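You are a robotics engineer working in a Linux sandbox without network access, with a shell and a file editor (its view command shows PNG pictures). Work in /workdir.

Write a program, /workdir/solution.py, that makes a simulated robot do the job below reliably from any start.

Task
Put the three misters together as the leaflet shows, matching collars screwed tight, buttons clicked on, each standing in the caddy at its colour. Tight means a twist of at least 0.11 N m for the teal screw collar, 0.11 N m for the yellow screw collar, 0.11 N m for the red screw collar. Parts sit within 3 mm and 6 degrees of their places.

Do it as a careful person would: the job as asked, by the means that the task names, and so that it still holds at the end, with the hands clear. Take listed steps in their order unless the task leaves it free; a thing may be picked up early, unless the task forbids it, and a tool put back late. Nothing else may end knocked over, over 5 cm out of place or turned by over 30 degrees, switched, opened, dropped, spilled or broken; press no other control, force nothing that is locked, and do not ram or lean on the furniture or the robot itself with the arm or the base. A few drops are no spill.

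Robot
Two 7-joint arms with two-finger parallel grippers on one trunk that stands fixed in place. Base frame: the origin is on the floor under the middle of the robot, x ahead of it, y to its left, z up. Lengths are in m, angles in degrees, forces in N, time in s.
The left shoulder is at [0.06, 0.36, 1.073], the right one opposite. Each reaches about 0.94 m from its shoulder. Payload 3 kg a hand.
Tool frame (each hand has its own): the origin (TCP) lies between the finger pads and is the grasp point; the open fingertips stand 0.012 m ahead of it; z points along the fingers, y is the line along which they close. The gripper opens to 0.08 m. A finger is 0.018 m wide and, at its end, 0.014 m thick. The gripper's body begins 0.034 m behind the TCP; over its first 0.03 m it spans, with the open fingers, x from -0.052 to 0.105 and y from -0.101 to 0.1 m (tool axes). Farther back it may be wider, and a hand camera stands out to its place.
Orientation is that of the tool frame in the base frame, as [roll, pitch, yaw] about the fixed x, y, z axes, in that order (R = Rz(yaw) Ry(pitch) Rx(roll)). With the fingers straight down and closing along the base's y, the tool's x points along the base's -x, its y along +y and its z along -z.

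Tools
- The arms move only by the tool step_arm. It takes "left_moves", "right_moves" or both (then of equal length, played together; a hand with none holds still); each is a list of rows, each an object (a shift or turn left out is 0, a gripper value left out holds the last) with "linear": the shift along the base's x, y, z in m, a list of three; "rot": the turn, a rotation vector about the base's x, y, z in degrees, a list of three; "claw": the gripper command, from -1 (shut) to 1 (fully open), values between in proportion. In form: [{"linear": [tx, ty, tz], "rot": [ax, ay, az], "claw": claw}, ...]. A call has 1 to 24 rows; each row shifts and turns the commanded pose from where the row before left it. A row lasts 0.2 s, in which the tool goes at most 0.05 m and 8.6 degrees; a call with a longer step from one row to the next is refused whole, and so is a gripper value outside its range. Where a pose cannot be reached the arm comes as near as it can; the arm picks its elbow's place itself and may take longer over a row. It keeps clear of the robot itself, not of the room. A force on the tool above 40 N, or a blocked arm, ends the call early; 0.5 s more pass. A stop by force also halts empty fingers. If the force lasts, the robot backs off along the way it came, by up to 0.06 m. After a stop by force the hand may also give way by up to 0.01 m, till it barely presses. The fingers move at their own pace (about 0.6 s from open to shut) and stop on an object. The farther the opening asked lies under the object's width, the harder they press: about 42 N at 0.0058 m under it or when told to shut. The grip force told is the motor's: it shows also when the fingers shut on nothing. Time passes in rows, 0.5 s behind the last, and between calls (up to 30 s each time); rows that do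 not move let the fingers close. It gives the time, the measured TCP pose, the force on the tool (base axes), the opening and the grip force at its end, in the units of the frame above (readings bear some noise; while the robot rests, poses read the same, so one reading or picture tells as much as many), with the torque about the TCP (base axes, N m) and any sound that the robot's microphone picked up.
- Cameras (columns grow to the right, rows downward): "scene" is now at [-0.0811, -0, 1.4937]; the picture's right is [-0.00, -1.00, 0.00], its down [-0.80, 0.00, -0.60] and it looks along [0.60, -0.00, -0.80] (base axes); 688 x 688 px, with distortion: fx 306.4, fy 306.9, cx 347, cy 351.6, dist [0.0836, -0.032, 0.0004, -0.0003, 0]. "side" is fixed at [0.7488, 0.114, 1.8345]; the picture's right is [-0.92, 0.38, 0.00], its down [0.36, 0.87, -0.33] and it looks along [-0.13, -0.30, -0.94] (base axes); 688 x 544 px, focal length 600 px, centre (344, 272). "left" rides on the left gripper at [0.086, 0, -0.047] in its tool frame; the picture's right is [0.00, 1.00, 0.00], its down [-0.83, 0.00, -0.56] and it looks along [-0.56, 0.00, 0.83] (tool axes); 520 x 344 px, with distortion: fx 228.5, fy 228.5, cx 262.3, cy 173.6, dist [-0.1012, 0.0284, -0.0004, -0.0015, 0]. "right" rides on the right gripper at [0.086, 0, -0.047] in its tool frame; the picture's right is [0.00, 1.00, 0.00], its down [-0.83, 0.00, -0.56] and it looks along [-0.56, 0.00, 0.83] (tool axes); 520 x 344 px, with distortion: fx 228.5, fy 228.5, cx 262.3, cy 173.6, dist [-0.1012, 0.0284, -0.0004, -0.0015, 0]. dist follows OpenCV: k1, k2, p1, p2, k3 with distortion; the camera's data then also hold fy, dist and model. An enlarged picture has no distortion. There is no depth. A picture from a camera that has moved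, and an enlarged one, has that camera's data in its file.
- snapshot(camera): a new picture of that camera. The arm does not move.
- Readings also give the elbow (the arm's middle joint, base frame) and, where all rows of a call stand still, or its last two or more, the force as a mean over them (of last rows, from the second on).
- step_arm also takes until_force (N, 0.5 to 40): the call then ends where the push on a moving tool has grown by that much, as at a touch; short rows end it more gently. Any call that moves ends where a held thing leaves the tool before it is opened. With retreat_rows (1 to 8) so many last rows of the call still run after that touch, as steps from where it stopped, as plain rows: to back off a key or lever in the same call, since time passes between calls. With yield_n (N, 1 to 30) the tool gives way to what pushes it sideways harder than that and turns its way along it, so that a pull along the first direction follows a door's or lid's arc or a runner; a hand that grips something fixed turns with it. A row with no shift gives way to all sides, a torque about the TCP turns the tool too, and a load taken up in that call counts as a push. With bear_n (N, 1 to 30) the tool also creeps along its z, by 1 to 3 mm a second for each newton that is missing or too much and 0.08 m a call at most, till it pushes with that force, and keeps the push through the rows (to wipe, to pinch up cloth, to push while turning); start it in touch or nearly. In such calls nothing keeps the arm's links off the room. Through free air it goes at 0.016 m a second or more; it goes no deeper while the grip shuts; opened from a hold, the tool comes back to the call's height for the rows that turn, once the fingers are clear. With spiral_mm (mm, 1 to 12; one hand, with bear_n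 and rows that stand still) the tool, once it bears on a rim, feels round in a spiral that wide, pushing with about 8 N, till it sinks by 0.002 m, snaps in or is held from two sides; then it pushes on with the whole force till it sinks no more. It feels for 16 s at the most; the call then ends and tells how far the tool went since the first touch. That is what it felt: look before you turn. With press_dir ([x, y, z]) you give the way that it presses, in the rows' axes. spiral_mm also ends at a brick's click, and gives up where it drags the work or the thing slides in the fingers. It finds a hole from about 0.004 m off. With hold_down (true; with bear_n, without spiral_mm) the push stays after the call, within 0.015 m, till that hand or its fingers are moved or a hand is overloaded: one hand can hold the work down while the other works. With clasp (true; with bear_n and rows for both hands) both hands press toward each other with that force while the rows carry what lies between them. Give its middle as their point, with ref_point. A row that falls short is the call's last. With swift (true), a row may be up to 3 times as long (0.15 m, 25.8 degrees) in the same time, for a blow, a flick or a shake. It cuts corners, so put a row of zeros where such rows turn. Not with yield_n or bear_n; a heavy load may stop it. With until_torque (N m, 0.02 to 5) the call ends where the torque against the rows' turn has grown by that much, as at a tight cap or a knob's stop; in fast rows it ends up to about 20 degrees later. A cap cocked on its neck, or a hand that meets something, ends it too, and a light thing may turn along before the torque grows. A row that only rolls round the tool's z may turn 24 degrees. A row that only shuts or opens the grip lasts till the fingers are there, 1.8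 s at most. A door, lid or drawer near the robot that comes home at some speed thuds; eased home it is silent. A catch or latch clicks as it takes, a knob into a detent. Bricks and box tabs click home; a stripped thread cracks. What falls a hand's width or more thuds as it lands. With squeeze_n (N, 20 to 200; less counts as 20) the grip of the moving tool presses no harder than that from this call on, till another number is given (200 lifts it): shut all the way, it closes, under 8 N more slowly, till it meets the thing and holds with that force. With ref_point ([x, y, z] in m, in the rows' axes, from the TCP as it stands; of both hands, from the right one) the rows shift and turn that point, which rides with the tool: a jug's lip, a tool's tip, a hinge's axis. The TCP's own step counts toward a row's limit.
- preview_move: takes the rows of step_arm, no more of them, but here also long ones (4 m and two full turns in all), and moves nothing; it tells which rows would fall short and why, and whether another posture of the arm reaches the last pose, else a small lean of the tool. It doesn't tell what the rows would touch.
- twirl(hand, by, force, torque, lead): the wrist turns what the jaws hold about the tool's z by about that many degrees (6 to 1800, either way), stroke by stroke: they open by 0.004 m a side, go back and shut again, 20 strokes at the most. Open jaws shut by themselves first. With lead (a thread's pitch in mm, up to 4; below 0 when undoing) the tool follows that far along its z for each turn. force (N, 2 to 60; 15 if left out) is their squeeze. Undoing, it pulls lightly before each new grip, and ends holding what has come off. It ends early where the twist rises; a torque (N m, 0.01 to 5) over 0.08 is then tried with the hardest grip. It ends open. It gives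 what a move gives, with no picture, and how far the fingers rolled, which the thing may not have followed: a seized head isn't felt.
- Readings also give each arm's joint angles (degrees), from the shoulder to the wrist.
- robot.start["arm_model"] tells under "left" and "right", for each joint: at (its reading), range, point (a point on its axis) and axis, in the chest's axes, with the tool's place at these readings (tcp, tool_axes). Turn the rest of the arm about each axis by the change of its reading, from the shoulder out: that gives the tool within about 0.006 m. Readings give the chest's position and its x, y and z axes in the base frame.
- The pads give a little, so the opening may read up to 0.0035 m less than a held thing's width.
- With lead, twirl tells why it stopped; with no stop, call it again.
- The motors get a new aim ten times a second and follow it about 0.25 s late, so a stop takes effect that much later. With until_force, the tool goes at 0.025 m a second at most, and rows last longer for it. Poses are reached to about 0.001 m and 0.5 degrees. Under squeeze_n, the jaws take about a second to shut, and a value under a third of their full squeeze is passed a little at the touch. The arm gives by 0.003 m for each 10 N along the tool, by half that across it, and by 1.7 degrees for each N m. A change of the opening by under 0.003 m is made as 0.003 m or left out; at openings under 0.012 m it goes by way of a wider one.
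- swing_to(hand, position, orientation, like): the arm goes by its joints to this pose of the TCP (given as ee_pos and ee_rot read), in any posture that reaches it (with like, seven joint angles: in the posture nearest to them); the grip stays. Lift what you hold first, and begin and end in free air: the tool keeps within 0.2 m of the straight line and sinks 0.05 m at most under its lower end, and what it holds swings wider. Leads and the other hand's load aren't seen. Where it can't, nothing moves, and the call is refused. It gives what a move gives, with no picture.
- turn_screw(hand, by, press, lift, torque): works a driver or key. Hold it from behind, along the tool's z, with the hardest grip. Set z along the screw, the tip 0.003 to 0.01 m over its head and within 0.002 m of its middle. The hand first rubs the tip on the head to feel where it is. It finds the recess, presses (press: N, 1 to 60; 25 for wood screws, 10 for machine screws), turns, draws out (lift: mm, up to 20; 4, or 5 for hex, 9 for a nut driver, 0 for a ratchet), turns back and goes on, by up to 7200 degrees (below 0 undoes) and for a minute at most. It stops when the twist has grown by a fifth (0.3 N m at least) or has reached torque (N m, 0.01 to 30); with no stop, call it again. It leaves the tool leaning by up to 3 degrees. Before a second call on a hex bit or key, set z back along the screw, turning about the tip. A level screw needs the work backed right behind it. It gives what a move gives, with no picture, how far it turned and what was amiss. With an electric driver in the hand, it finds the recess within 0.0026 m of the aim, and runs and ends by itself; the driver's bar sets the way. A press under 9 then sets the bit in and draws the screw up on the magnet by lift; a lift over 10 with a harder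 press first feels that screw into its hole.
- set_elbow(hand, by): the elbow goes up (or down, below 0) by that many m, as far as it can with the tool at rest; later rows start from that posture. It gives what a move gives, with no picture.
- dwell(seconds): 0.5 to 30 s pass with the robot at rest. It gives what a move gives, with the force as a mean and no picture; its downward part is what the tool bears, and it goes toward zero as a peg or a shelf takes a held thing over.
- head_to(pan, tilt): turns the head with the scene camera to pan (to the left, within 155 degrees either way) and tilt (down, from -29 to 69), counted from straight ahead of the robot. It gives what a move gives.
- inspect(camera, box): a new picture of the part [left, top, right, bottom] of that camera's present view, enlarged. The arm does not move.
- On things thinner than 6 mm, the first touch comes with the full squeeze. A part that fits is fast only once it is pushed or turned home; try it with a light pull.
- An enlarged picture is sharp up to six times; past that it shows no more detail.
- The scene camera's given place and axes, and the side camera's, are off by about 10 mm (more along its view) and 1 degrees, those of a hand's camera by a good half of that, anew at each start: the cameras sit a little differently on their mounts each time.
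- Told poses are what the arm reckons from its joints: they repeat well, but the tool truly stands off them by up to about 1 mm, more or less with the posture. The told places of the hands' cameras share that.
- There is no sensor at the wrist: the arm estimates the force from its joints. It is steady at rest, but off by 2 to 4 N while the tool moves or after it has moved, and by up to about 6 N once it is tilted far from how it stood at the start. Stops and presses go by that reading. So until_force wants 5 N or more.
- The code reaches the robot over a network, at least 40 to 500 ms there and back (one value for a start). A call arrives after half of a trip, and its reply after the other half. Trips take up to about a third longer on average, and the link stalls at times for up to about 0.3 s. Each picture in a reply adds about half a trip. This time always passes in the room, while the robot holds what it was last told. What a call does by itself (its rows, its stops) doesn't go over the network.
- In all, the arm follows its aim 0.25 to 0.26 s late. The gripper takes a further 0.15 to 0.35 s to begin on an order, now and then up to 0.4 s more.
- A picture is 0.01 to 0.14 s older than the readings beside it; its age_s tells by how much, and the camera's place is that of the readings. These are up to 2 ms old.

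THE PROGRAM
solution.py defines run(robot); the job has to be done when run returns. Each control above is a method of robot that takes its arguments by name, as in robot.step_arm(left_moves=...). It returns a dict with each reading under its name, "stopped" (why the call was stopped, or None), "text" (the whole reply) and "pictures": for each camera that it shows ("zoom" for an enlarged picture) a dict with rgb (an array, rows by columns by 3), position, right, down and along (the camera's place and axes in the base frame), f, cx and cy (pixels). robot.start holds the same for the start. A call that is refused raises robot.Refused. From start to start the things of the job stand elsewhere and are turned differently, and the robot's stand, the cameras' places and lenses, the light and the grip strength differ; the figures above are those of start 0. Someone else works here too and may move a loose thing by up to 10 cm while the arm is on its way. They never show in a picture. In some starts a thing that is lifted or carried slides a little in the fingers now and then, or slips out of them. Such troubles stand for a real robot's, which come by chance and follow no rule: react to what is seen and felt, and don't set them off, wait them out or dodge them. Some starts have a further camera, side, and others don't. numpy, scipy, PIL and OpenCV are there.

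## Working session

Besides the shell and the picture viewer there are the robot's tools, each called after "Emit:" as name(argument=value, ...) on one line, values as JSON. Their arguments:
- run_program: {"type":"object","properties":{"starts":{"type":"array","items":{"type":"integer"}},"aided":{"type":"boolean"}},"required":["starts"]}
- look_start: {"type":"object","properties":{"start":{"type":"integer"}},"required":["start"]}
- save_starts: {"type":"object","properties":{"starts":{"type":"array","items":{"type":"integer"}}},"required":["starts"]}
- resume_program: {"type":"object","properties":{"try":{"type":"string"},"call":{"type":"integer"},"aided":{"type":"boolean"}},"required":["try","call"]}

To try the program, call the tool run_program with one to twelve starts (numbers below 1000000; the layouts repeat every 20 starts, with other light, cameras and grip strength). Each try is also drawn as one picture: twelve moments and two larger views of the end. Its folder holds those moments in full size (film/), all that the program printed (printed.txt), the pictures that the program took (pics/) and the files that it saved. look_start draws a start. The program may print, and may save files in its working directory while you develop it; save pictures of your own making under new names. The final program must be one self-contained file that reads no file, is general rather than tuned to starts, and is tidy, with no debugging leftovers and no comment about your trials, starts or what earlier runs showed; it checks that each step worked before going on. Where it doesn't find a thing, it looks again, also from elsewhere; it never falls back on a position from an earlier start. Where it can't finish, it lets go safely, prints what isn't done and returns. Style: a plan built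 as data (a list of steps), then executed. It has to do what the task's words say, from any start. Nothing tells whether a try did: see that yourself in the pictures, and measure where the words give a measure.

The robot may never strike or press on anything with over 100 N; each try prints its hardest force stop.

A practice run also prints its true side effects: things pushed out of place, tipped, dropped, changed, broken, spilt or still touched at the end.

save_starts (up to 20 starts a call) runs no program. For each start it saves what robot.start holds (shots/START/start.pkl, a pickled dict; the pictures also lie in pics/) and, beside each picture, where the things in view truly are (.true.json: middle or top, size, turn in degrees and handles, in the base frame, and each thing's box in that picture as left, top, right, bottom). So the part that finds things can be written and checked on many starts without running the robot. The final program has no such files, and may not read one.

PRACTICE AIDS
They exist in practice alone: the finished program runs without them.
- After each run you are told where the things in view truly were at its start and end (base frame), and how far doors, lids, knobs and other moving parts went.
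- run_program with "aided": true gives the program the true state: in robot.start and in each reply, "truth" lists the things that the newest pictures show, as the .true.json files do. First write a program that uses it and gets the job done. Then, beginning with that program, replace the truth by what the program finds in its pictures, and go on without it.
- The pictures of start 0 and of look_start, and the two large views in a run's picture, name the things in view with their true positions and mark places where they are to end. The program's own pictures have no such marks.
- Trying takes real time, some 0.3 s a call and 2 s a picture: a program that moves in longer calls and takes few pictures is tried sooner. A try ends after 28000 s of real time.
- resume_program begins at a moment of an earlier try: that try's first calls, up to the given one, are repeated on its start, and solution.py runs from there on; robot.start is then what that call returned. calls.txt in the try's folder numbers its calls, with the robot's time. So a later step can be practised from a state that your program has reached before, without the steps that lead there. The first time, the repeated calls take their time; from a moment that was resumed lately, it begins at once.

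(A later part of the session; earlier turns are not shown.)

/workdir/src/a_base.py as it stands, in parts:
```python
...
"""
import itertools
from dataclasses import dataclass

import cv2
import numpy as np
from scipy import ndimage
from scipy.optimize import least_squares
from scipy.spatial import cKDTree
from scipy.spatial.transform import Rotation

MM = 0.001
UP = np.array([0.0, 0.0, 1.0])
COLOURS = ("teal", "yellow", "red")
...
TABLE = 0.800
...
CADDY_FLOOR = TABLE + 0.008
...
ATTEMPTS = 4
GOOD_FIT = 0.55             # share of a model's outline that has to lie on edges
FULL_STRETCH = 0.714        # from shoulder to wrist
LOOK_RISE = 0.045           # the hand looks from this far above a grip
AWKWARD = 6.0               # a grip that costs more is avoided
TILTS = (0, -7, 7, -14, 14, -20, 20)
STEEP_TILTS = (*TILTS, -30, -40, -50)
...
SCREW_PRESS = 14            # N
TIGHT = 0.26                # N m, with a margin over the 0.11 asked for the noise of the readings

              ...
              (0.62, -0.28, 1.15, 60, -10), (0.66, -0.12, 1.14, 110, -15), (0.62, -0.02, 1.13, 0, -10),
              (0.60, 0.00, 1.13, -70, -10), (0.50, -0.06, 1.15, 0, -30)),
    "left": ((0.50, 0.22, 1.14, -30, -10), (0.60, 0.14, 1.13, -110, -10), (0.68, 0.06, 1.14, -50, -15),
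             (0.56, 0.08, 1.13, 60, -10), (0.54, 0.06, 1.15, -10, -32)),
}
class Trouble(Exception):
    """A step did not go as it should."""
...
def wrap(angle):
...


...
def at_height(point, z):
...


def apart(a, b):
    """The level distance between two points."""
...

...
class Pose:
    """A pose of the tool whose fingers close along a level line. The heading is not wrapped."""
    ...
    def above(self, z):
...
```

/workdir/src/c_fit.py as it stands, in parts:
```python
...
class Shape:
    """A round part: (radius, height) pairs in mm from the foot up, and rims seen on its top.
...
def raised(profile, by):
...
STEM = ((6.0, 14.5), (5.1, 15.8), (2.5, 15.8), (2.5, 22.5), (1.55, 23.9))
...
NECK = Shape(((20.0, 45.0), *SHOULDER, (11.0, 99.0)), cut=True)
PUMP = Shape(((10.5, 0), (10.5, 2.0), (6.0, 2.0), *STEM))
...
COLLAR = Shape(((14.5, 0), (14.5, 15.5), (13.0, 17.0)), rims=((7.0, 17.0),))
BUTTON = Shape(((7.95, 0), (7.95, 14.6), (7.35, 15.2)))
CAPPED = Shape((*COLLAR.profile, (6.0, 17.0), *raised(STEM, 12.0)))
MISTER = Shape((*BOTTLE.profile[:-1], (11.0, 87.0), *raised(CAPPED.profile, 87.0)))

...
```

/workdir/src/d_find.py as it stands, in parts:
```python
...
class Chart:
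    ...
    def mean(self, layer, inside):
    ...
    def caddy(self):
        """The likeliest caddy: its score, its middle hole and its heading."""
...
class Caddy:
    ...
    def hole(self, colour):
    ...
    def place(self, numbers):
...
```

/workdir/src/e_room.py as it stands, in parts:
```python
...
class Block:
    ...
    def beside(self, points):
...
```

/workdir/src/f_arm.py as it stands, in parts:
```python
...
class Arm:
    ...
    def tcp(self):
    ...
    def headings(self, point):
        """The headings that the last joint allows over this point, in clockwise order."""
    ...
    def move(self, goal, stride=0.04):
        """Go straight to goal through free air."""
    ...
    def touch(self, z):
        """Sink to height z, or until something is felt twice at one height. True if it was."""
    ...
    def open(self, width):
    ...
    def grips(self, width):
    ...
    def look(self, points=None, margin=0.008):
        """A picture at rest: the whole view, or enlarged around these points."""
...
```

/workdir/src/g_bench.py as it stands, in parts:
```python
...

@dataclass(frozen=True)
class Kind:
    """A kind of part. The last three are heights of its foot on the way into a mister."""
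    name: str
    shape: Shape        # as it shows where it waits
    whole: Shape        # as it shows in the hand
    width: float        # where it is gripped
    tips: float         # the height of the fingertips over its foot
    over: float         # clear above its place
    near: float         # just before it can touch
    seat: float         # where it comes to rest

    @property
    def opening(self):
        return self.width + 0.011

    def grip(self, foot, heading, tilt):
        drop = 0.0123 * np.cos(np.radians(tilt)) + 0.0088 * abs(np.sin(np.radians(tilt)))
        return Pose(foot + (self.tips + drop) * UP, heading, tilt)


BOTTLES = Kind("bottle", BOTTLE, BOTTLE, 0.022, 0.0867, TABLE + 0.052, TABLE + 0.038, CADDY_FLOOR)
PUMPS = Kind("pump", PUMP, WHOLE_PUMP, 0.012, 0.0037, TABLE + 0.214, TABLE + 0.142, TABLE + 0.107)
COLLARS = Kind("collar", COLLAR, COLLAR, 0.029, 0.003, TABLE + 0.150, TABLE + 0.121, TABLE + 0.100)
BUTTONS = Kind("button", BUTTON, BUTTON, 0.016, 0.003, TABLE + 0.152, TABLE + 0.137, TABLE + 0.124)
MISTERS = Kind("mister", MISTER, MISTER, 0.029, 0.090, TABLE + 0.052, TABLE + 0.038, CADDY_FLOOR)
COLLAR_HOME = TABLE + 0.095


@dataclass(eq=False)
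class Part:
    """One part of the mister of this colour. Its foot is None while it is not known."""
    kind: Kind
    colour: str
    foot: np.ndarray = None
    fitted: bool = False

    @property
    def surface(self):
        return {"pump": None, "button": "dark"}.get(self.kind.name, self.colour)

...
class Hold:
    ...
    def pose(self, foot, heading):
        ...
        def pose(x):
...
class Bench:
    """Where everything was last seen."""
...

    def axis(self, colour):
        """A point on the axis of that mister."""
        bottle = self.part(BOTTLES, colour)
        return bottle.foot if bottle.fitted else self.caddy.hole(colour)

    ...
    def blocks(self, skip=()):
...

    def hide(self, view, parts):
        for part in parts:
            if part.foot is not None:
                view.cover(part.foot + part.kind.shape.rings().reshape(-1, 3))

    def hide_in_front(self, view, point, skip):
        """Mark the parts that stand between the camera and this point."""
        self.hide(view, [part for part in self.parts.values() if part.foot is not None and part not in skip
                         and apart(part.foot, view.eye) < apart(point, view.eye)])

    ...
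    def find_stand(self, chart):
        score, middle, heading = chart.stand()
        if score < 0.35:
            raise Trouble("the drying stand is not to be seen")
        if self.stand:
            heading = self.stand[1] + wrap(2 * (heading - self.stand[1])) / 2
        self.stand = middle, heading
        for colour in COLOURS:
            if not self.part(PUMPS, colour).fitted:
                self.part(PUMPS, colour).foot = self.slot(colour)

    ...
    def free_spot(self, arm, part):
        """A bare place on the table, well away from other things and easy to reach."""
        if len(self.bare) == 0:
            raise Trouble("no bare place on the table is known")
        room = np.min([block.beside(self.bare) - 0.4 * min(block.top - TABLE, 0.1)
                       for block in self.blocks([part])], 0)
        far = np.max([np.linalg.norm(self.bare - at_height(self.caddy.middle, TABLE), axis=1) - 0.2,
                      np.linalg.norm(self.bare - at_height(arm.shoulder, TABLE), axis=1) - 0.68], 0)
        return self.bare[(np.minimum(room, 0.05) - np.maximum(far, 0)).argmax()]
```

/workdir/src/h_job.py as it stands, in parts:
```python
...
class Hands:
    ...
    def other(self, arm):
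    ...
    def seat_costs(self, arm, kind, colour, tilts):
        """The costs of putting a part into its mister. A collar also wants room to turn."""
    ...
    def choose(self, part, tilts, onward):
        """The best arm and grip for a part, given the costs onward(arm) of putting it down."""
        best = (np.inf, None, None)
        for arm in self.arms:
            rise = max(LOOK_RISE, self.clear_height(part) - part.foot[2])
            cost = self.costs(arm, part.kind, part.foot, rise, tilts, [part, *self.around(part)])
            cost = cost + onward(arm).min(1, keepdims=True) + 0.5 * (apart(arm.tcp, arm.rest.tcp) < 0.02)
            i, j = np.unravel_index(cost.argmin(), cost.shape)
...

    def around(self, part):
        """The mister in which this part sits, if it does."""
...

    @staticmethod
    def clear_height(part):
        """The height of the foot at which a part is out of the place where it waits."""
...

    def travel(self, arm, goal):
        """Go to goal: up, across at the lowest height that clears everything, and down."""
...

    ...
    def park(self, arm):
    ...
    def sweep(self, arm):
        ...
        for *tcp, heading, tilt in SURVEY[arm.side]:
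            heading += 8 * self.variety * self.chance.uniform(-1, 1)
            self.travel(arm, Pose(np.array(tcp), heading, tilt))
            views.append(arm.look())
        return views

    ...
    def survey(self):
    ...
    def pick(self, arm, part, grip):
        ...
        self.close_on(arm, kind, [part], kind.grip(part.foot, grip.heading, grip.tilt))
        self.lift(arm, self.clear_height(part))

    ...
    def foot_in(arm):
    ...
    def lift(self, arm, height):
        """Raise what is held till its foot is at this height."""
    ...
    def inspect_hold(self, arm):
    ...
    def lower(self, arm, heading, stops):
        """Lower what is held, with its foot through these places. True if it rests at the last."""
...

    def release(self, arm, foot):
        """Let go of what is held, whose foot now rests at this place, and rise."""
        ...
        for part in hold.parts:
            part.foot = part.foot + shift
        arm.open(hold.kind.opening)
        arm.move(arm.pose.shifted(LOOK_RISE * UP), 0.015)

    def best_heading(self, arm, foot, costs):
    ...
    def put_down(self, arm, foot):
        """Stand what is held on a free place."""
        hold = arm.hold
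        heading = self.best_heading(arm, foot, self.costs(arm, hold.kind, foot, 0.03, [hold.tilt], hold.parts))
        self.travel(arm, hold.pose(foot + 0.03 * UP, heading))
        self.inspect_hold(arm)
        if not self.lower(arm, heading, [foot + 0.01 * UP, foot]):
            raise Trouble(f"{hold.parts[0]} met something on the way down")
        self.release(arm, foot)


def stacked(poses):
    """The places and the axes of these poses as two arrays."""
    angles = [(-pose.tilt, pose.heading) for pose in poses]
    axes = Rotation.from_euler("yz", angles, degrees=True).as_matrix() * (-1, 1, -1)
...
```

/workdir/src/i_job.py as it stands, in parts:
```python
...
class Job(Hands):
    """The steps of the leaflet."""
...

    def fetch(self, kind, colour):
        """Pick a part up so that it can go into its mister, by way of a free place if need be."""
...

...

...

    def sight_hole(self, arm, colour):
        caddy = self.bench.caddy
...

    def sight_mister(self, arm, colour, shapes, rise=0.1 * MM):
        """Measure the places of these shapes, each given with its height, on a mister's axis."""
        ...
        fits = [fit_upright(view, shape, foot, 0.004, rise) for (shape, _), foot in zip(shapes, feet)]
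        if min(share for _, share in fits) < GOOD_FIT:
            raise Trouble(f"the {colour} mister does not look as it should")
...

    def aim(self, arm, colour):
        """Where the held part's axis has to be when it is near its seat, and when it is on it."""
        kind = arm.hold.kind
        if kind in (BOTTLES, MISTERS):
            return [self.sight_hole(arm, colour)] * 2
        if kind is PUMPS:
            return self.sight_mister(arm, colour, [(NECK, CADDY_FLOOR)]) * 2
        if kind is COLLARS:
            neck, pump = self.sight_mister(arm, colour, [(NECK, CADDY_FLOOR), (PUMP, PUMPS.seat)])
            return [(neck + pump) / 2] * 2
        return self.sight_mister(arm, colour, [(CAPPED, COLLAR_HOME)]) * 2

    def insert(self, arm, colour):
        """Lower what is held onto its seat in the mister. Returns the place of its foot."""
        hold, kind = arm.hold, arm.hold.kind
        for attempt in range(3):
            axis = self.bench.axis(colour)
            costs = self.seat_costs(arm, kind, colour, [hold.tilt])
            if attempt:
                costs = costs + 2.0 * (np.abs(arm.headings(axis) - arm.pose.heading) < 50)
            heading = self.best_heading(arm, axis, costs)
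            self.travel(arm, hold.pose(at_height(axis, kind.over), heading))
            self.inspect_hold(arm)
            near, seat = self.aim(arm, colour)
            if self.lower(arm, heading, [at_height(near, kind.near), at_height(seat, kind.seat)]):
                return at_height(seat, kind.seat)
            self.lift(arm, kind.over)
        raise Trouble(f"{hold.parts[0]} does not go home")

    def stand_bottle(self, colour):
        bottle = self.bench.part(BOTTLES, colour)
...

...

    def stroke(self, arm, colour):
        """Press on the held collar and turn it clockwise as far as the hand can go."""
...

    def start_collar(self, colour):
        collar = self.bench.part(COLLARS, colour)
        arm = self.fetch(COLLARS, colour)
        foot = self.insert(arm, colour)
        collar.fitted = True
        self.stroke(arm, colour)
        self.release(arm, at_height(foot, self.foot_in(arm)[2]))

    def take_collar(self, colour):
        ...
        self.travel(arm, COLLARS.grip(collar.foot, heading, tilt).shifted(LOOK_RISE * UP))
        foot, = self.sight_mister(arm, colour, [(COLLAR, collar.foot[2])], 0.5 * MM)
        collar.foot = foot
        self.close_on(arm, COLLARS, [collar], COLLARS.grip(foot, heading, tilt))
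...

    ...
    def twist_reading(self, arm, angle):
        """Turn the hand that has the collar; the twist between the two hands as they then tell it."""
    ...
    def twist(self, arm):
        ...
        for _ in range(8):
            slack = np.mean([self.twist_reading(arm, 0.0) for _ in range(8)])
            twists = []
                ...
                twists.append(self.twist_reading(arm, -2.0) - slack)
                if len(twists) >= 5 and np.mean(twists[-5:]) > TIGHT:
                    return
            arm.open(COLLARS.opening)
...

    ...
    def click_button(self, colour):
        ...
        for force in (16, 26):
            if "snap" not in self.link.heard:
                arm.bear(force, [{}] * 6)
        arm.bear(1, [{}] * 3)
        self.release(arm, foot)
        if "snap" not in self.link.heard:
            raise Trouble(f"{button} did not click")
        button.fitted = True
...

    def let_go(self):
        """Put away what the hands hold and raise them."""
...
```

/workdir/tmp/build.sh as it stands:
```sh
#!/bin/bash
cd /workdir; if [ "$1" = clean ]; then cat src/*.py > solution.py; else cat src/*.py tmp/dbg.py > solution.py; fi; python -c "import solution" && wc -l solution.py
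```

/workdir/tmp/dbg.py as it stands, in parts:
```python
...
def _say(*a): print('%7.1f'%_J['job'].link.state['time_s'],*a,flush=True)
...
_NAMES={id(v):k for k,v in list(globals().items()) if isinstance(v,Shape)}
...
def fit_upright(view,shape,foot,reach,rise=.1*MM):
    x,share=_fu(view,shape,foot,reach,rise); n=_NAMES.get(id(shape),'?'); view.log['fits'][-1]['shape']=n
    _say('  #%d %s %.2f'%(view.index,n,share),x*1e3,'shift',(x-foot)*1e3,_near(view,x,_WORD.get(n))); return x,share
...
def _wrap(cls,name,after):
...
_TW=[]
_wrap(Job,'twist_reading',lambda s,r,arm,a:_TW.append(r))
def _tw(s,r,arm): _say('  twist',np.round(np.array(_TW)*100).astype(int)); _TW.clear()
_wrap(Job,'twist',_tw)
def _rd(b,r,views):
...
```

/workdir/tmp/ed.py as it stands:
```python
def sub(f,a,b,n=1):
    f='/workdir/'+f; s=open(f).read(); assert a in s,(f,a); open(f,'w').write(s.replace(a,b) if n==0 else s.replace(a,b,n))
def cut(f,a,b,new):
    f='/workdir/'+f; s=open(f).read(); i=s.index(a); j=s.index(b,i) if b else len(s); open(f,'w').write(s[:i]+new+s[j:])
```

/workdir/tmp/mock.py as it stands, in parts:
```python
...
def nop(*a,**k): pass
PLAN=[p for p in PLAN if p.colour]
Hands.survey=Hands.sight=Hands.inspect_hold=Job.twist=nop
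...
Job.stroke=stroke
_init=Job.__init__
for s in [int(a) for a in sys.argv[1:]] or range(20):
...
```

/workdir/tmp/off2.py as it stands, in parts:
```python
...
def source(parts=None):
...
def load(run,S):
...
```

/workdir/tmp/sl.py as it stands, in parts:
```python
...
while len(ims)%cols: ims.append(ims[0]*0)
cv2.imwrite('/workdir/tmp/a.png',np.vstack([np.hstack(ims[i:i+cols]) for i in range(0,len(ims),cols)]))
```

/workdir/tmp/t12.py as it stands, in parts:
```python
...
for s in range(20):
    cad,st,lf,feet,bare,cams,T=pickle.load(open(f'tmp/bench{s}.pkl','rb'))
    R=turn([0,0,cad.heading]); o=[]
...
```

```bash
cd /workdir && cat > tmp/e1.py <<'EOF'
import sys; sys.path.insert(0,'tmp')
from ed import *
# survey poses
sub('src/a_base.py','(0.60, 0.00, 1.13, -70, -10)','(0.60, 0.00, 1.13, -60, -10)')
sub('src/a_base.py','(0.68, 0.06, 1.14, -50, -15)','(0.65, 0.07, 1.13, -50, -15)')
sub('src/a_base.py','(0.56, 0.08, 1.13, 60, -10)','(0.56, 0.08, 1.13, 55, -10)')
sub('src/a_base.py','''GOOD_FIT = 0.55             # share of a model's outline that has to lie on edges
''','''GOOD_FIT = 0.55             # share of a model's outline that has to lie on edges
FAIR_FIT = 0.45             # the same for a part of a mister, which others partly hide
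''')
sub('src/a_base.py','import itertools\n','import itertools\nfrom contextlib import contextmanager, suppress\n')
sub('src/a_base.py','from scipy import ndimage\n','')
sub('src/a_base.py','from scipy.spatial import cKDTree\n','')
# hiding
sub('src/g_bench.py','''                         and apart(part.foot, view.eye) < apart(point, view.eye)])''','''                         and apart(part.foot, point) > 0.015 and apart(part.foot, view.eye) < apart(point, view.eye)])''')
sub('src/g_bench.py','''    def hide(self, view, parts):''','''    @contextmanager
    def as_if_filled(self):
        """For planning ahead: the bottles with their pumps count as standing in the caddy."""
        feet = {part: part.foot for part in self.parts.values() if part.kind in (BOTTLES, PUMPS)}
        for part in feet:
            part.foot = at_height(self.caddy.hole(part.colour), part.kind.seat)
        try:
            yield
        finally:
            for part, foot in feet.items():
                part.foot = foot

    def hide(self, view, parts):''')
sub('src/g_bench.py','''        room = np.min([block.beside(self.bare) - 0.4 * min(block.top - TABLE, 0.1)
                       for block in self.blocks([part])], 0)''','''        with self.as_if_filled():
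            later = self.blocks([part])
        room = np.min([block.beside(self.bare) - 0.4 * min(block.top - TABLE, 0.1)
                       for block in self.blocks([part]) + later], 0)''')
sub('src/h_job.py','''            heading += 8 * self.variety * self.chance.uniform(-1, 1)
            self.travel(arm, Pose(np.array(tcp), heading, tilt))
            views.append(arm.look())
        return views''','''            heading += 4 * self.variety * self.chance.uniform(-1, 1)
            with suppress(Trouble):
                self.travel(arm, Pose(np.array(tcp), heading, tilt))
                views.append(arm.look())
        if len(views) < 3:
            raise Trouble(f"the {arm.side} hand cannot get to look at the table")
        return views''')
cut('src/i_job.py','    def fetch(self','    def sight_hole','''    def aside(self, part):
        """The best arm and grip for moving a part to a free place."""
        return self.choose(part, STEEP_TILTS, lambda arm: self.costs(
            arm, part.kind, self.bench.free_spot(arm, part), 0.03, STEEP_TILTS, [part]))

    def move_aside(self, part, cost_as_it_is):
        """Move an awkwardly placed part to a free place, if that is clearly easier."""
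        if cost_as_it_is > 2 * AWKWARD:
            cost, arm, grip = self.aside(part)
            if cost + AWKWARD < cost_as_it_is:
                self.pick(arm, part, grip)
                self.put_down(arm, self.bench.free_spot(arm, part))

    def make_room(self):
        """Bring out the small parts that the bottles would shut in once they are in the caddy."""
        for part in self.bench.parts.values():
            if part.kind in (COLLARS, BUTTONS) and part.foot is not None:
                with self.bench.as_if_filled():
                    later = self.aside(part)[0]
                self.move_aside(part, later)

    def fetch(self, kind, colour):
        """Pick a part up so that it can go into its mister, by way of a free place if need be."""
        part = self.bench.part(kind, colour)
        if part.foot is None:
            raise Trouble(f"{part} is not to be seen")

        def straight():
            return self.choose(part, TILTS, lambda arm: self.seat_costs(arm, kind, colour, TILTS))

        if kind is not PUMPS:
            self.move_aside(part, straight()[0])
        _, arm, grip = straight()
        if arm is None:
            raise Trouble(f"no hand can take {part} to its place")
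        self.pick(arm, part, grip)
        return arm

''')
sub('src/i_job.py','if min(share for _, share in fits) < GOOD_FIT:','if min(share for _, share in fits) < FAIR_FIT:')
cut('src/i_job.py','    def stand_bottle','    def stroke','''    def confirm(self, arm, colour, shapes, parts):
        """See, from other sides if need be, that these parts are in place; else they are lost."""
        axis = self.bench.axis(colour)
        for tried in range(3):
            with suppress(Trouble):
                if tried:
                    costs = self.seat_costs(arm, BUTTONS, colour, [0])
                    heading = self.best_heading(arm, axis, costs + self.shun(arm, axis))
                    self.travel(arm, BUTTONS.grip(at_height(axis, BUTTONS.over), heading, 0))
                return self.sight_mister(arm, colour, shapes)
        self.bench.lose(parts)
        raise Trouble(f"{parts[0]} is not in its place")

    def stand_bottle(self, colour):
        bottle = self.bench.part(BOTTLES, colour)
        arm = self.fetch(BOTTLES, colour)
        self.release(arm, self.insert(arm, colour), fitted=True)
        bottle.foot = at_height(self.confirm(arm, colour, [(NECK, CADDY_FLOOR)], [bottle])[0], CADDY_FLOOR)

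    def drop_in_pump(self, colour):
        """Put a pump in, and set it anew if it sits off the middle of the neck."""
        pump = self.bench.part(PUMPS, colour)
        for _ in range(3):
            arm = self.fetch(PUMPS, colour)
            self.release(arm, self.insert(arm, colour), fitted=True)
            neck, foot = self.confirm(arm, colour, [(NECK, CADDY_FLOOR), (PUMP, PUMPS.seat)], [pump])
            pump.foot = at_height(foot, PUMPS.seat)
            if apart(neck, foot) < 1.6 * MM:
                break

''')
sub('src/i_job.py','''            if attempt:
                costs = costs + 2.0 * (np.abs(arm.headings(axis) - arm.pose.heading) < 50)
            heading = self.best_heading(arm, axis, costs)
''','''            heading = self.best_heading(arm, axis, costs + self.shun(arm, axis) * bool(tried))
''')
sub('src/i_job.py','''        for attempt in range(3):
            axis''','''        for tried in range(3):
            axis''')
sub('src/i_job.py','''            near, seat = self.aim(arm, colour)
            if self.lower(arm, heading, [at_height(near, kind.near), at_height(seat, kind.seat)]):
                return at_height(seat, kind.seat)
            self.lift(arm, kind.over)
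        raise Trouble(f"{hold.parts[0]} does not go home")
''','''            try:
                axis = self.aim(arm, colour)
            except Trouble as trouble:
                why = trouble
                continue
            if self.lower(arm, heading, [at_height(axis, kind.near), at_height(axis, kind.seat)]):
                return at_height(axis, kind.seat)
            why = "it met something on the way"
            self.lift(arm, kind.over)
        raise Trouble(f"{hold.parts[0]} does not go home: {why}")
''')
cut('src/i_job.py','    def aim(','    def insert','''    def aim(self, arm, colour):
        """Where the held part's axis has to be to go home."""
        kind = arm.hold.kind
        if kind in (BOTTLES, MISTERS):
            return self.sight_hole(arm, colour)
        shapes = {PUMPS: [(NECK, CADDY_FLOOR)], COLLARS: [(NECK, CADDY_FLOOR), (PUMP, PUMPS.seat)],
                  BUTTONS: [(CAPPED, COLLAR_HOME)]}[kind]
        return np.mean(self.sight_mister(arm, colour, shapes), 0)

    @staticmethod
    def shun(arm, point):
        """An extra cost on the headings near the present one, to see and try from another side."""
        return 2.0 * (np.abs(arm.headings(point) - arm.pose.heading) < 50)

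''')
sub('src/i_job.py','''        collar = self.bench.part(COLLARS, colour)
        arm = self.fetch(COLLARS, colour)
        foot = self.insert(arm, colour)
        collar.fitted = True
        self.stroke(arm, colour)
        self.release(arm, at_height(foot, self.foot_in(arm)[2]))
''','''        arm = self.fetch(COLLARS, colour)
        foot = self.insert(arm, colour)
        self.turned[colour] = 0.0
        self.stroke(arm, colour)
        self.release(arm, at_height(foot, self.foot_in(arm)[2]), fitted=True)
''')
sub('src/i_job.py','''        foot, = self.sight_mister(arm, colour, [(COLLAR, collar.foot[2])], 0.5 * MM)
''','''        foot, = self.sight_mister(arm, colour, [(capped(PUMPS.seat - collar.foot[2]), collar.foot[2])], 0.5 * MM)
''')
sub('src/c_fit.py','''CAPPED = Shape((*COLLAR.profile, (6.0, 17.0), *raised(STEM, 12.0)))
''','''

def capped(pump_height):
    """A collar with the stem of a pump whose flange lies this far above the collar's foot."""
    return Shape((*COLLAR.profile, (6.0, 17.0), *raised(STEM, pump_height / MM)))


CAPPED = capped(0.012)
''')
sub('src/i_job.py','''            slack = np.mean([self.twist_reading(arm, 0.0) for _ in range(8)])''','''            slack = np.mean([self.twist_reading(arm, angle) for angle in (2.0, -2.0) * 5])''')
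sub('src/i_job.py','''                if len(twists) >= 5 and np.mean(twists[-5:]) > TIGHT:
                    return''','''                if any(len(twists) >= count and np.mean(twists[-count:]) > least for count, least in TIGHT):
                    return''')
sub('src/a_base.py','''TIGHT = 0.26                # N m, with a margin over the 0.11 asked for the noise of the readings''','''TIGHT = ((5, 0.26), (15, 0.19))     # N m over so many readings: the 0.11 asked, and a margin for their noise''')
sub('src/i_job.py','''        self.sight_mister(arm, colour, [(CAPPED, COLLAR_HOME)])

    def click''','''        self.confirm(arm, colour, [(CAPPED, COLLAR_HOME)], hold.parts)

    def click''')
sub('src/i_job.py','''        self.release(arm, foot)
        if "snap" not in self.link.heard:
            raise Trouble(f"{button} did not click")
        button.fitted = True
        self.sight_mister(arm, colour, [(BUTTON, BUTTONS.seat - MM)])
''','''        if "snap" not in self.link.heard:
            self.lift(arm, BUTTONS.over)
            raise Trouble(f"{button} did not click")
        self.release(arm, foot, fitted=True)
        self.confirm(arm, colour, [(BUTTON, BUTTONS.seat - MM)], [button])
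''')
cut('src/i_job.py','    def let_go',None,'''    def put_away(self, arm):
        """Free a hand: a pump goes back to where it was, a mister into its hole, the rest onto the table."""
        hold = arm.hold
        part = hold.parts[0]
        if not arm.grips(hold.kind.width):
            self.bench.lose(hold.parts)
            arm.hold = None
        elif hold.kind is MISTERS:
            self.release(arm, self.insert(arm, part.colour))
        elif part.fitted and apart(self.foot_in(arm), part.foot) < 0.005 and hold.kind is COLLARS:
            self.release(arm, part.foot)
        else:
            self.put_down(arm, part.foot if hold.kind is PUMPS else self.bench.free_spot(arm, part))

    def let_go(self):
        """Put away what the hands hold and raise them."""
        for arm in self.arms:
            for _ in range(2):
                with suppress(Trouble):
                    if arm.hold:
                        self.put_away(arm)
            with suppress(Trouble):
                if arm.hold:
                    self.set_free(arm)
                if arm.tcp[2] < TABLE + 0.16:
                    arm.move(arm.pose.above(TABLE + 0.16), 0.02)

    def set_free(self, arm):
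        """As a last resort, sink till what is held rests on something, and open."""
        hold, arm.hold = arm.hold, None
        self.bench.lose(hold.parts)
        arm.touch(TABLE + 0.015)
        arm.open(min(arm.opening + 0.012, 0.08))
''')
sub('src/h_job.py','''    def release(self, arm, foot):''','''    def release(self, arm, foot, fitted=False):''')
sub('src/h_job.py','''            part.foot = part.foot + shift
''','''            part.foot, part.fitted = part.foot + shift, part.fitted or fitted
''')
sub('src/h_job.py','''        heading = self.best_heading(arm, foot, self.costs(arm, hold.kind, foot, 0.03, [hold.tilt], hold.parts))
        self.travel(arm, hold.pose(foot + 0.03 * UP, heading))
        self.inspect_hold(arm)
        if not self.lower(arm, heading, [foot + 0.01 * UP, foot]):''','''        rise = hold.kind.rise
        costs = self.costs(arm, hold.kind, foot, rise, [hold.tilt], hold.parts + self.around(hold.parts[0]))
        heading = self.best_heading(arm, foot, costs)
        self.travel(arm, hold.pose(foot + rise * UP, heading))
        self.inspect_hold(arm)
        if not self.lower(arm, heading, [foot + rise / 3 * UP, foot]):''')
cut('src/h_job.py','    @staticmethod\n    def clear_height','    def travel','')
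sub('src/h_job.py','rise = max(LOOK_RISE, self.clear_height(part) - part.foot[2])','rise = max(LOOK_RISE, part.kind.rise)')
sub('src/h_job.py','self.lift(arm, self.clear_height(part))','self.lift(arm, part.foot[2] + kind.rise)')
sub('src/g_bench.py','''    def grip(self, foot''','''    @property
    def rise(self):
        """How far a part has to be lifted to be clear of the place where it waits."""
        return max(0.03, 0.015 - self.whole.profile[0][1] * MM)

    def grip(self, foot''')
sub('src/g_bench.py','''    def axis(self, colour):''','''    def lose(self, parts):
        for part in parts:
            part.foot, part.fitted = None, False

    def axis(self, colour):''')
sub('src/g_bench.py','''            if not self.part(PUMPS, colour).fitted:''','''            if not self.part(PUMPS, colour).fitted:''')
cut('src/j_plan.py','@dataclass',None,'''@dataclass(frozen=True)
class Step:
    text: str
    action: object
    colour: str = None
    optional: bool = False


def for_each(*steps):
    return [Step(text.format(colour), action, colour) for colour in COLOURS for text, action in steps]


PLAN = [
    Step("find the caddy and the parts", Job.survey),
    Step("bring out small parts that would be shut in", Job.make_room, optional=True),
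    *for_each(("stand the {} bottle in the caddy", Job.stand_bottle)),
    *for_each(("put a pump into the {} bottle", Job.drop_in_pump)),
    Step("look for the collars and buttons again", Job.survey, optional=True),
    *for_each(("start the {} collar on its thread", Job.start_collar),
              ("screw the {} collar down", Job.screw_down),
              ("twist the {} collar tight", Job.tighten)),
    *for_each(("click a button onto the {} mister", Job.click_button)),
]


def attempt(job, step):
    """Do a step, looking round afresh after each failure. True if it worked."""
    for tried in range(ATTEMPTS):
        job.variety = 0.7 * tried
        try:
            if tried and step.action is not Job.survey:
                job.survey()
            step.action(job, *[step.colour] * bool(step.colour))
            return True
        except Trouble as trouble:
            print(f"{step.text}: {trouble}")
            job.let_go()
    return False


def run(robot):
    job, undone = Job(robot), []
    for step in PLAN:
        blocked = any(earlier.colour in (step.colour, None) for earlier in undone)
        if (blocked or not attempt(job, step)) and not step.optional:
            undone.append(step)
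    for arm in job.arms:
        with suppress(Trouble):
            job.park(arm)
    for step in undone:
        print(f"Not done: {step.text}")
    if not undone:
        print("All three misters are put together and stand in the caddy.")
''')
# dev hooks
sub('tmp/dbg.py',"n=_NAMES.get(id(shape),'?')","n=_NAMES.get(id(shape),'CAPPED')")
sub('tmp/dbg.py',"""def _tw(s,r,arm): _say('  twist',np.round(np.array(_TW)*100).astype(int)); _TW.clear()
_wrap(Job,'twist',_tw)""","""def _rel(s,arm):
    if not s.link.robot.start.get('truth'): return ''
    c=arm.hold.parts[0].colour; T=s.link.robot.snapshot(camera=s.other(arm).side).get('truth') or []
    y={t['name'].split()[-1]:t.get('yaw') for t in T if t['name'].startswith(c) and t['name'].split()[-1] in('bottle','collar')}
    try: return 'rel %.0f'%wrap(y['collar']-y['bottle'])
    except Exception: return str(y)
_twist=Job.twist
def _tw(s,arm):
    a=_rel(s,arm); h=arm.pose.heading
    try: _twist(s,arm)
    finally: _say('  twist',np.round(np.array(_TW)*100).astype(int),a,_rel(s,arm),'hand %.0f'%(arm.pose.heading-h)); _TW.clear()
Job.twist=_tw""")
sub('tmp/dbg.py',"""_init=Job.__init__""","""def _lose(b,r,parts):
    j=_J['job']; _say('LOST',[str(p) for p in parts],[(a.side,a.tcp*1e3,round(a.opening*1e3,1)) for a in j.arms])
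    for t in j.link.robot.snapshot(camera='scene').get('truth') or []:
        if parts[0].kind.name in t['name']: print('       ',t['name'],np.array(t['centre'])*1e3,t.get('foot_top_z'),t.get('tilt'))
_wrap(Bench,'lose',_lose)
_init=Job.__init__""")
sub('tmp/mock.py',"PLAN=[p for p in PLAN if p.colour]","PLAN=[p for p in PLAN if p.colour or p.action is Job.make_room]")
EOF
python tmp/e1.py && tmp/build.sh && python - <<'EOF'
import json,glob
T=json.load(open(sorted(glob.glob('/workdir/shots/2/pics/*scene*.true.json'))[0]))
T=T if isinstance(T,list) else T.get('things',T)
for t in T[:30]:
    if 'teal' in t['name']: print(t)
EOF
nproc; (for s in "0 1 2 3 4" "5 6 7 8 9" "10 11 12 13 14" "15 16 17 18 19"; do python tmp/mock.py $s > tmp/mock_${s%% *}.txt 2>&1 & done; wait); cat tmp/mock_0.txt tmp/mock_5.txt tmp/mock_10.txt tmp/mock_15.txt | grep -v "^All three" | sed -e 's/^\(== [0-9]*\) \(\[[^]]*\]\).*/\1 \2/' | cut -c1-520
```

```text
1809 solution.py
{'name': 'teal mister bottle', 'centre': [0.68, -0.184, 0.849], 'size': [0.04, 0.04, 0.099], 'yaw': -49.0, 'tilt': 0, 'foot_top_z': [0.8, 0.899], 'box': [365, 254, 381, 289]}
{'name': 'teal screw collar', 'centre': [0.794, -0.157, 0.808], 'size': [0.029, 0.029, 0.017], 'yaw': -122.0, 'tilt': 0, 'foot_top_z': [0.8, 0.817], 'box': [352, 253, 362, 263]}
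2
== 0 []
   co!:1.0r-7 co!:0.7r7 co!:3.7r20 bu!:0.0r0 bu!:0.8r0 bu!:1.2r7 bo:0.0r0 bo:0.0r0 bo:0.2r0 bo:0.2r0 bo:0.0r0 bo:0.0r0 pu:0.0r0 pu:0.0r0 pu:0.0r0 co:1.5r-7 co:1.5r-7 300r-7 300r 219r co:1.2r7 co:1.2r7 300r7 300r 219r co:4.5r14 co:4.5r14 300r14 300r 219r bu:0.0r0 bu:0.0r0 bu:0.8r0 bu:0.8r0 bu:1.3r7 bu:1.3r7 | 55s cpu, 634s robot
== 1 []
   co!:4.2r-30 co!:2.6l14 co!:0.5r0 bu!:2.9l14 bu!:0.6r0 bu!:0.0r0 bo:0.0r0 bo:0.0r0 bo:1.2l7 bo:1.2l7 bo:0.0l0 bo:0.0l0 pu:0.0l0 pu:0.0l0 pu:0.0l0 co:6.4r20 co:6.4r20 179r20 299r 299r 40r co:3.6l14 co:3.6l14 300l14 300l 219l co:0.9l0 co:0.9l0 300l 300l 219l bu:2.8l14 bu:2.8l14 bu:1.2l0 bu:1.2l0 bu:0.0l0 bu:0.0l0 | 55s cpu, 661s robot
== 2 []
   co!:0.1r0 co!:0.0r0 co!:0.0r0 bu!:0.0r0 bu!:1.3r7 bu!:3.6r20 bo:0.0r0 bo:0.0r0 bo:0.0r0 bo:0.0r0 bo:0.0r0 bo:0.0r0 pu:0.0r0 pu:0.0r0 pu:0.0r0 co:0.6r0 co:0.6r0 300r 299r 220r co:0.5r0 co:0.5r0 299r 299r 220r co:0.5r0 co:0.5r0 299r 299r 220r bu:0.0r0 bu:0.0r0 bu:1.3r7 bu:1.3r7 bu:3.6r20 bu:3.6r20 | 42s cpu, 589s robot
== 3 []
click a button onto the red mister: no hand can take the red mister's button to its place
click a button onto the red mister: no hand can take the red mister's button to its place
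click a button onto the red mister: no hand can take the red mister's button to its place
click a button onto the red mister: no hand can take the red mister's button to its place
Not done: click a button onto the red mister
   co!:0.1r0 co!:0.0r0 co!:0.0r0 bu!:0.6r0 bu!:0.0r0 bu!:infNone bu!:infNone bo:0.0r0 bo:0.0r0 bo:0.0r0 bo:0.0r0 bo:0.0r0 bo:0.0r0 pu:0.0r0 pu:0.0r0 pu:0.0r0 co:0.6r0 co:0.6r0 300r 300r 220r co:0.5r0 co:0.5r0 300r 300r 219r co:0.5r0 co:0.5r0 300r 299r 220r bu:0.7r0 bu:0.7r0 bu:0.0r0 bu:0.0r0 bu:infNone bu!:infNone bu:infNone bu:infNone bu!:infNone bu:infNone bu:infNone bu!:infNone bu:infNone bu:infNone bu!:infNone bu:infNone | 59s cpu, 568s robot
== 4 []
   co!:0.2r0 co!:0.0r0 co!:22.3r-50 co!:infNone bu!:0.1r0 bu!:0.0r0 bu!:1.1r0 bo:0.0r0 bo:0.0r0 bo:1.9r14 bo:1.9r14 bo:0.5l0 bo:0.5l0 pu:0.0l0 pu:0.0l0 pu:0.0l0 co:1.2r0 co:1.2r0 299r 299r 220r co:1.4r0 co:1.4r0 299r 299l 220l co:infNone co!:22.8r-50 co:1.1l0 299l 299l 220l bu:0.6l0 bu:0.6l0 bu:0.0l0 bu:0.0l0 bu:1.5l0 bu:1.5l0 | 57s cpu, 671s robot
== 5 []
   co!:0.9r0 co!:1.2r7 co!:3.1r14 bu!:0.0r0 bu!:0.0r0 bu!:1.5r14 bo:0.2r0 bo:0.2r0 bo:0.0r0 bo:0.0r0 bo:0.0r0 bo:0.0r0 pu:0.0r0 pu:0.0r0 pu:0.0r0 co:1.4r0 co:1.4r0 300r 299r 220r co:1.7r7 co:1.7r7 299r7 300r 220r co:4.2r14 co:4.2r14 240r14 299r 279r bu:0.0r0 bu:0.0r0 bu:0.0r0 bu:0.0r0 bu:1.5r14 bu:1.5r14 | 59s cpu, 625s robot
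== 6 []
   co!:2.5r14 co!:0.1r0 co!:5.5r-40 bu!:0.0r0 bu!:0.3r0 bu!:0.0r0 bo:0.0r0 bo:0.0r0 bo:0.0r0 bo:0.0r0 bo:0.0r0 bo:0.0r0 pu:0.0r0 pu:0.0r0 pu:0.0r0 co:3.0r14 co:3.0r14 300r14 300r 219r co:0.6r0 co:0.6r0 300r 300r 219r co:11.6r20 co:11.6r20 250r20 300r 269r bu:0.0r0 bu:0.0r0 bu:0.3r0 bu:0.3r0 bu:0.0r0 bu:0.0r0 | 50s cpu, 625s robot
== 7 []
   co!:1.8r7 co!:0.0r0 co!:0.1r0 bu!:0.8r0 bu!:0.0r0 bu!:0.0r0 bo:0.6r0 bo:0.6r0 bo:0.0r0 bo:0.0r0 bo:0.0r0 bo:0.0r0 pu:0.0r0 pu:0.0r0 pu:0.0r0 co:2.3r7 co:2.3r7 300r7 300r 219r co:0.5r0 co:0.5r0 300r 299r 220r co:0.6r0 co:0.6r0 300r 300r 219r bu:0.8r0 bu:0.8r0 bu:0.0r0 bu:0.0r0 bu:0.0r0 bu:0.0r0 | 49s cpu, 619s robot
== 8 []
   co!:9.9r-40 co!:1.4r14 co!:0.1r0 bu!:0.0r0 bu!:0.2r0 bu!:0.0r0 bo:3.4r20 bo:3.4r20 bo:0.9r7 bo:0.9r7 bo:1.6r14 bo:1.6r14 pu:0.5l0 pu:0.1l0 pu:2.1l20 co:infNone co!:10.4r-40 co:0.8r0 299r 299r 220r co:3.5r14 co:3.5r14 149r14 300l 299l 70l co:5.2r14 co:5.2r14 79r14 79r14 79r14 79r14 79r14 79r14 79r14 80r14 80r14 80r14 30r14 bu:0.3r0 bu:0.3r0 bu:1.0r7 bu:1.0r7 bu:1.7r14 bu:1.7r14 | 55s cpu, 751s robot
== 9 []
   co!:0.0r0 co!:0.0r0 co!:0.1r0 bu!:0.0r0 bu!:0.0r0 bu!:1.6r14 bo:0.0r0 bo:0.0r0 bo:0.0r0 bo:0.0r0 bo:0.0r0 bo:0.0r0 pu:0.0r0 pu:0.0r0 pu:0.0r0 co:0.5r0 co:0.5r0 300r 299r 220r co:0.5r0 co:0.5r0 299r 299r 220r co:0.6r0 co:0.6r0 299r 299r 220r bu:0.0r0 bu:0.0r0 bu:0.0r0 bu:0.0r0 bu:1.6r14 bu:1.6r14 | 55s cpu, 583s robot
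== 10 []
   co!:0.6r0 co!:0.3r0 co!:0.0r0 bu!:0.0r0 bu!:0.0r0 bu!:0.0r0 bo:0.0r0 bo:0.0r0 bo:0.0r0 bo:0.0r0 bo:0.0r0 bo:0.0r0 pu:0.0r0 pu:0.0r0 pu:0.0r0 co:1.1r0 co:1.1r0 300r 300r 219r co:0.8r0 co:0.8r0 300r 300r 219r co:0.5r0 co:0.5r0 300r 300r 219r bu:0.0r0 bu:0.0r0 bu:0.0r0 bu:0.0r0 bu:0.0r0 bu:0.0r0 | 55s cpu, 608s robot
== 11 []
   co!:1.8r14 co!:0.2r0 co!:3.1r14 bu!:0.0r0 bu!:0.0r0 bu!:0.4r0 bo:0.1r0 bo:0.1r0 bo:0.0r0 bo:0.0r0 bo:0.1r0 bo:0.1r0 pu:0.5l0 pu:0.0l0 pu:0.0l0 co:2.9r-7 co:2.9r-7 300r-7 300r 219r co:0.8r0 co:0.8r0 300r 300r 219r co:4.7r14 co:4.7r14 190r14 300r 300r 30r bu:0.2r0 bu:0.2r0 bu:0.1r0 bu:0.1r0 bu:0.7r0 bu:0.7r0 | 48s cpu, 645s robot
== 12 []
   co!:0.2r0 co!:2.4r14 co!:0.8r0 bu!:0.1r0 bu!:0.0r0 bu!:0.0r0 bo:0.0r0 bo:0.0r0 bo:0.0r0 bo:0.0r0 bo:0.0r0 bo:0.0r0 pu:0.0r0 pu:0.0r0 pu:0.0r0 co:0.7r0 co:0.7r0 300r 299r 219r co:2.9r14 co:2.9r14 300r14 299r 220r co:1.3r0 co:1.3r0 299r 299r 220r bu:0.1r0 bu:0.1r0 bu:0.0r0 bu:0.0r0 bu:0.0r0 bu:0.0r0 | 52s cpu, 603s robot
== 13 []
   co!:1.6r0 co!:0.0r0 co!:10.7r20 bu!:0.1r0 bu!:0.0r0 bu!:1.0r0 bo:0.0r0 bo:0.0r0 bo:0.0r0 bo:0.0r0 bo:0.0r0 bo:0.0r0 pu:0.0r0 pu:0.0r0 pu:0.0r0 co:1.9r0 co:1.9r0 299r 299r 220r co:0.5r0 co:0.5r0 299r 299r 220r co:11.5r20 co:11.5r20 259r20 299r 260r bu:0.1r0 bu:0.1r0 bu:0.0r0 bu:0.0r0 bu:1.0r0 bu:1.0r0 | 51s cpu, 626s robot
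== 14 []
   co!:7.7r-30 co!:0.2l0 co!:0.2l0 bu!:1.0r0 bu!:0.0r0 bu!:0.5r0 bo:0.0r0 bo:0.0r0 bo:1.2l7 bo:1.2l7 bo:0.0l0 bo:0.0l0 pu:0.0l0 pu:0.0l0 pu:0.0l0 co:infNone co!:8.2r-30 co:0.8r0 299r 299r 220r co:1.0r0 co:1.0r0 299r 299r 220r co:1.1l0 co:1.1l0 300l 299l 219l bu:1.2r0 bu:1.2r0 bu:0.5r0 bu:0.5r0 bu:1.8l7 bu:1.8l7 | 64s cpu, 671s robot
== 15 []
   co!:2.3r-14 co!:0.0r0 co!:4.7r-30 bu!:0.0r0 bu!:0.3r0 bu!:0.0r0 bo:0.0r0 bo:0.0r0 bo:0.0r0 bo:0.0r0 bo:0.0r0 bo:0.0r0 pu:0.0r0 pu:0.0r0 pu:0.6r0 co:2.8r-14 co:2.8r-14 299r-14 299r 220r co:0.5r0 co:0.5r0 299r 299r 220r co:12.4r20 co!:4.7r-30 co:0.5r0 299r 299r 220r bu:0.0r0 bu:0.0r0 bu:0.3r0 bu:0.3r0 bu:0.0r0 bu:0.0r0 | 58s cpu, 621s robot
== 16 []
   co!:0.3r0 co!:0.2r0 co!:18.6r-50 co!:infNone bu!:0.0r0 bu!:0.6r0 bu!:0.3r0 bo:0.0r0 bo:0.0r0 bo:0.0r0 bo:0.0r0 bo:0.0r0 bo:0.0r0 pu:0.0r0 pu:0.0r0 pu:0.0r0 co:0.8r0 co:0.8r0 299r 299r 220r co:0.7r0 co:0.7r0 300r 299r 220r co:infNone co!:18.6r-50 co:0.5r0 299r 299r 220r bu:0.0r0 bu:0.0r0 bu:0.8r0 bu:0.8r0 bu:0.3r0 bu:0.3r0 | 56s cpu, 615s robot
== 17 []
   co!:2.2r7 co!:3.2r20 co!:0.0r0 bu!:0.0r0 bu!:0.0r0 bu!:3.0r20 bo:0.0r0 bo:0.0r0 bo:0.0r0 bo:0.0r0 bo:0.0r0 bo:0.0r0 pu:0.0r0 pu:0.0r0 pu:0.0r0 co:2.7r7 co:2.7r7 300r7 300r 219r co:3.4r14 co:3.4r14 300r14 300r 219r co:0.5r0 co:0.5r0 300r 300r 219r bu:0.0r0 bu:0.0r0 bu:0.0r0 bu:0.0r0 bu:3.0r20 bu:3.0r20 | 51s cpu, 615s robot
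== 18 []
   co!:1.8r7 co!:0.8r0 co!:1.9r7 bu!:0.0r0 bu!:1.2r-7 bu!:0.0r0 bo:0.0r0 bo:0.0r0 bo:0.0r0 bo:0.0r0 bo:0.0r0 bo:0.0r0 pu:0.0r0 pu:0.0r0 pu:0.0r0 co:2.3r7 co:2.3r7 300r7 300r 219r co:1.3r0 co:1.3r0 300r 300r 219r co:2.4r7 co:2.4r7 300r7 300r 219r bu:0.0r0 bu:0.0r0 bu:1.3r0 bu:1.3r0 bu:0.0r0 bu:0.0r0 | 55s cpu, 634s robot
== 19 []
   co!:4.1r20 co!:0.1r0 co!:10.0r-40 bu!:0.0r0 bu!:0.4r0 bu!:0.8r0 bo:0.1r0 bo:0.1r0 bo:0.9r7 bo:0.9r7 bo:0.0r0 bo:0.0r0 pu:0.0r0 pu:0.0r0 pu:0.0r0 co:5.9r20 co:5.9r20 170r20 299r 299r 50r co:0.6r0 co:0.6r0 299r 299r 220r co:infNone co!:10.0r-40 co:0.5r0 299r 299r 220r bu:0.0r0 bu:0.0r0 bu:0.5r0 bu:0.5r0 bu:0.8r0 bu:0.8r0 | 54s cpu, 665s robot
```

```bash
cd /workdir && cat > tmp/g3.py <<'EOF'
import sys; sys.path.insert(0,'tmp')
from off2 import *
import warnings; warnings.simplefilter('ignore')
exec(source())
s=int(sys.argv[1])
cad,st,lf,feet,bare,cams,T=pickle.load(open(f'tmp/bench{s}.pkl','rb'))
b=Bench(); b.caddy,b.stand,b.leaflet,b.bare=cad,st,lf,bare
for k,f in feet.items(): b.parts[k].foot=f
im=np.full((700,700,3),255,np.uint8); g=np.stack(np.meshgrid(1.0-np.arange(700)*.001,.3-np.arange(700)*.001,indexing='ij'),-1)
for bl in sorted(b.blocks(),key=lambda b:b.top): im[bl.beside(g)<0]=(np.clip(230-(bl.top-.8)*1500,0,255),)*3
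for k,f in feet.items(): cv2.putText(im,k[0][:2]+k[1][0],(int((.3-f[1])*1000)+12,int((1-f[0])*1000)),0,.4,(0,0,255))
cv2.imwrite('tmp/a.png',im)
print(feet['button','red'],st,cad)
EOF
python tmp/g3.py 3
```

```text
[ 0.46 -0.02  0.8 ] (array([0.45, 0.06, 0.8 ]), 45.0) Caddy(middle=array([ 0.58, -0.03,  0.8 ]), heading=308.8304499560813, colours=('teal', 'yellow', 'red'))
```

View /workdir/tmp/a.png

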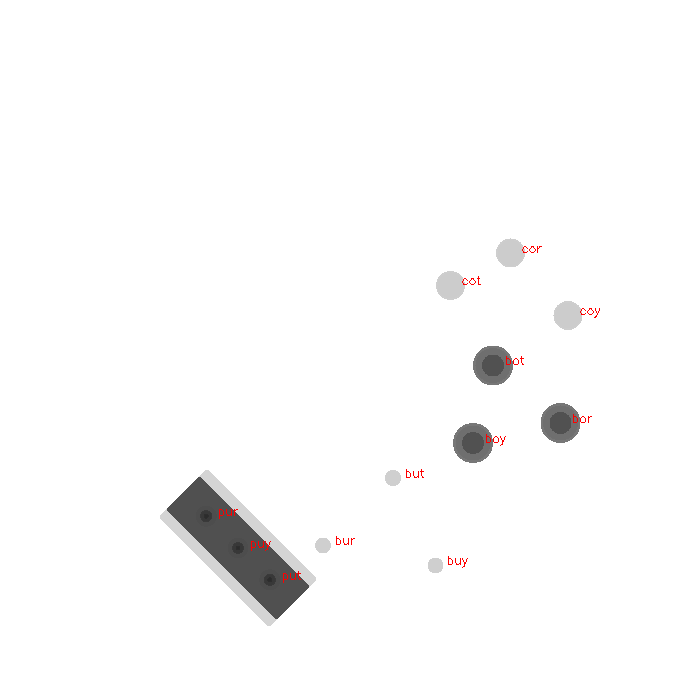

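```bash
cd /workdir && sed -i 's/bl.beside(g)<0\]/bl.beside(g)<=0]/; s/1.0-np.arange(700)\*.001,.3-np.arange(700)\*.001/1.1-np.arange(700)*.001,.15-np.arange(700)*.001/; s/(.3-f\[1\])/(.15-f[1])/; s/(1-f\[0\])/(1.1-f[0])/; s/^print.*//' tmp/g3.py && python tmp/g3.py 4 && cp tmp/a.png tmp/b.png && python tmp/g3.py 16 && python -c "
import cv2,numpy as np
cv2.imwrite('tmp/a.png',cv2.resize(np.hstack([cv2.imread('tmp/b.png'),cv2.imread('tmp/a.png')]),None,fx=.8,fy=.8,interpolation=cv2.INTER_AREA))"
```

```text
(no output)
```

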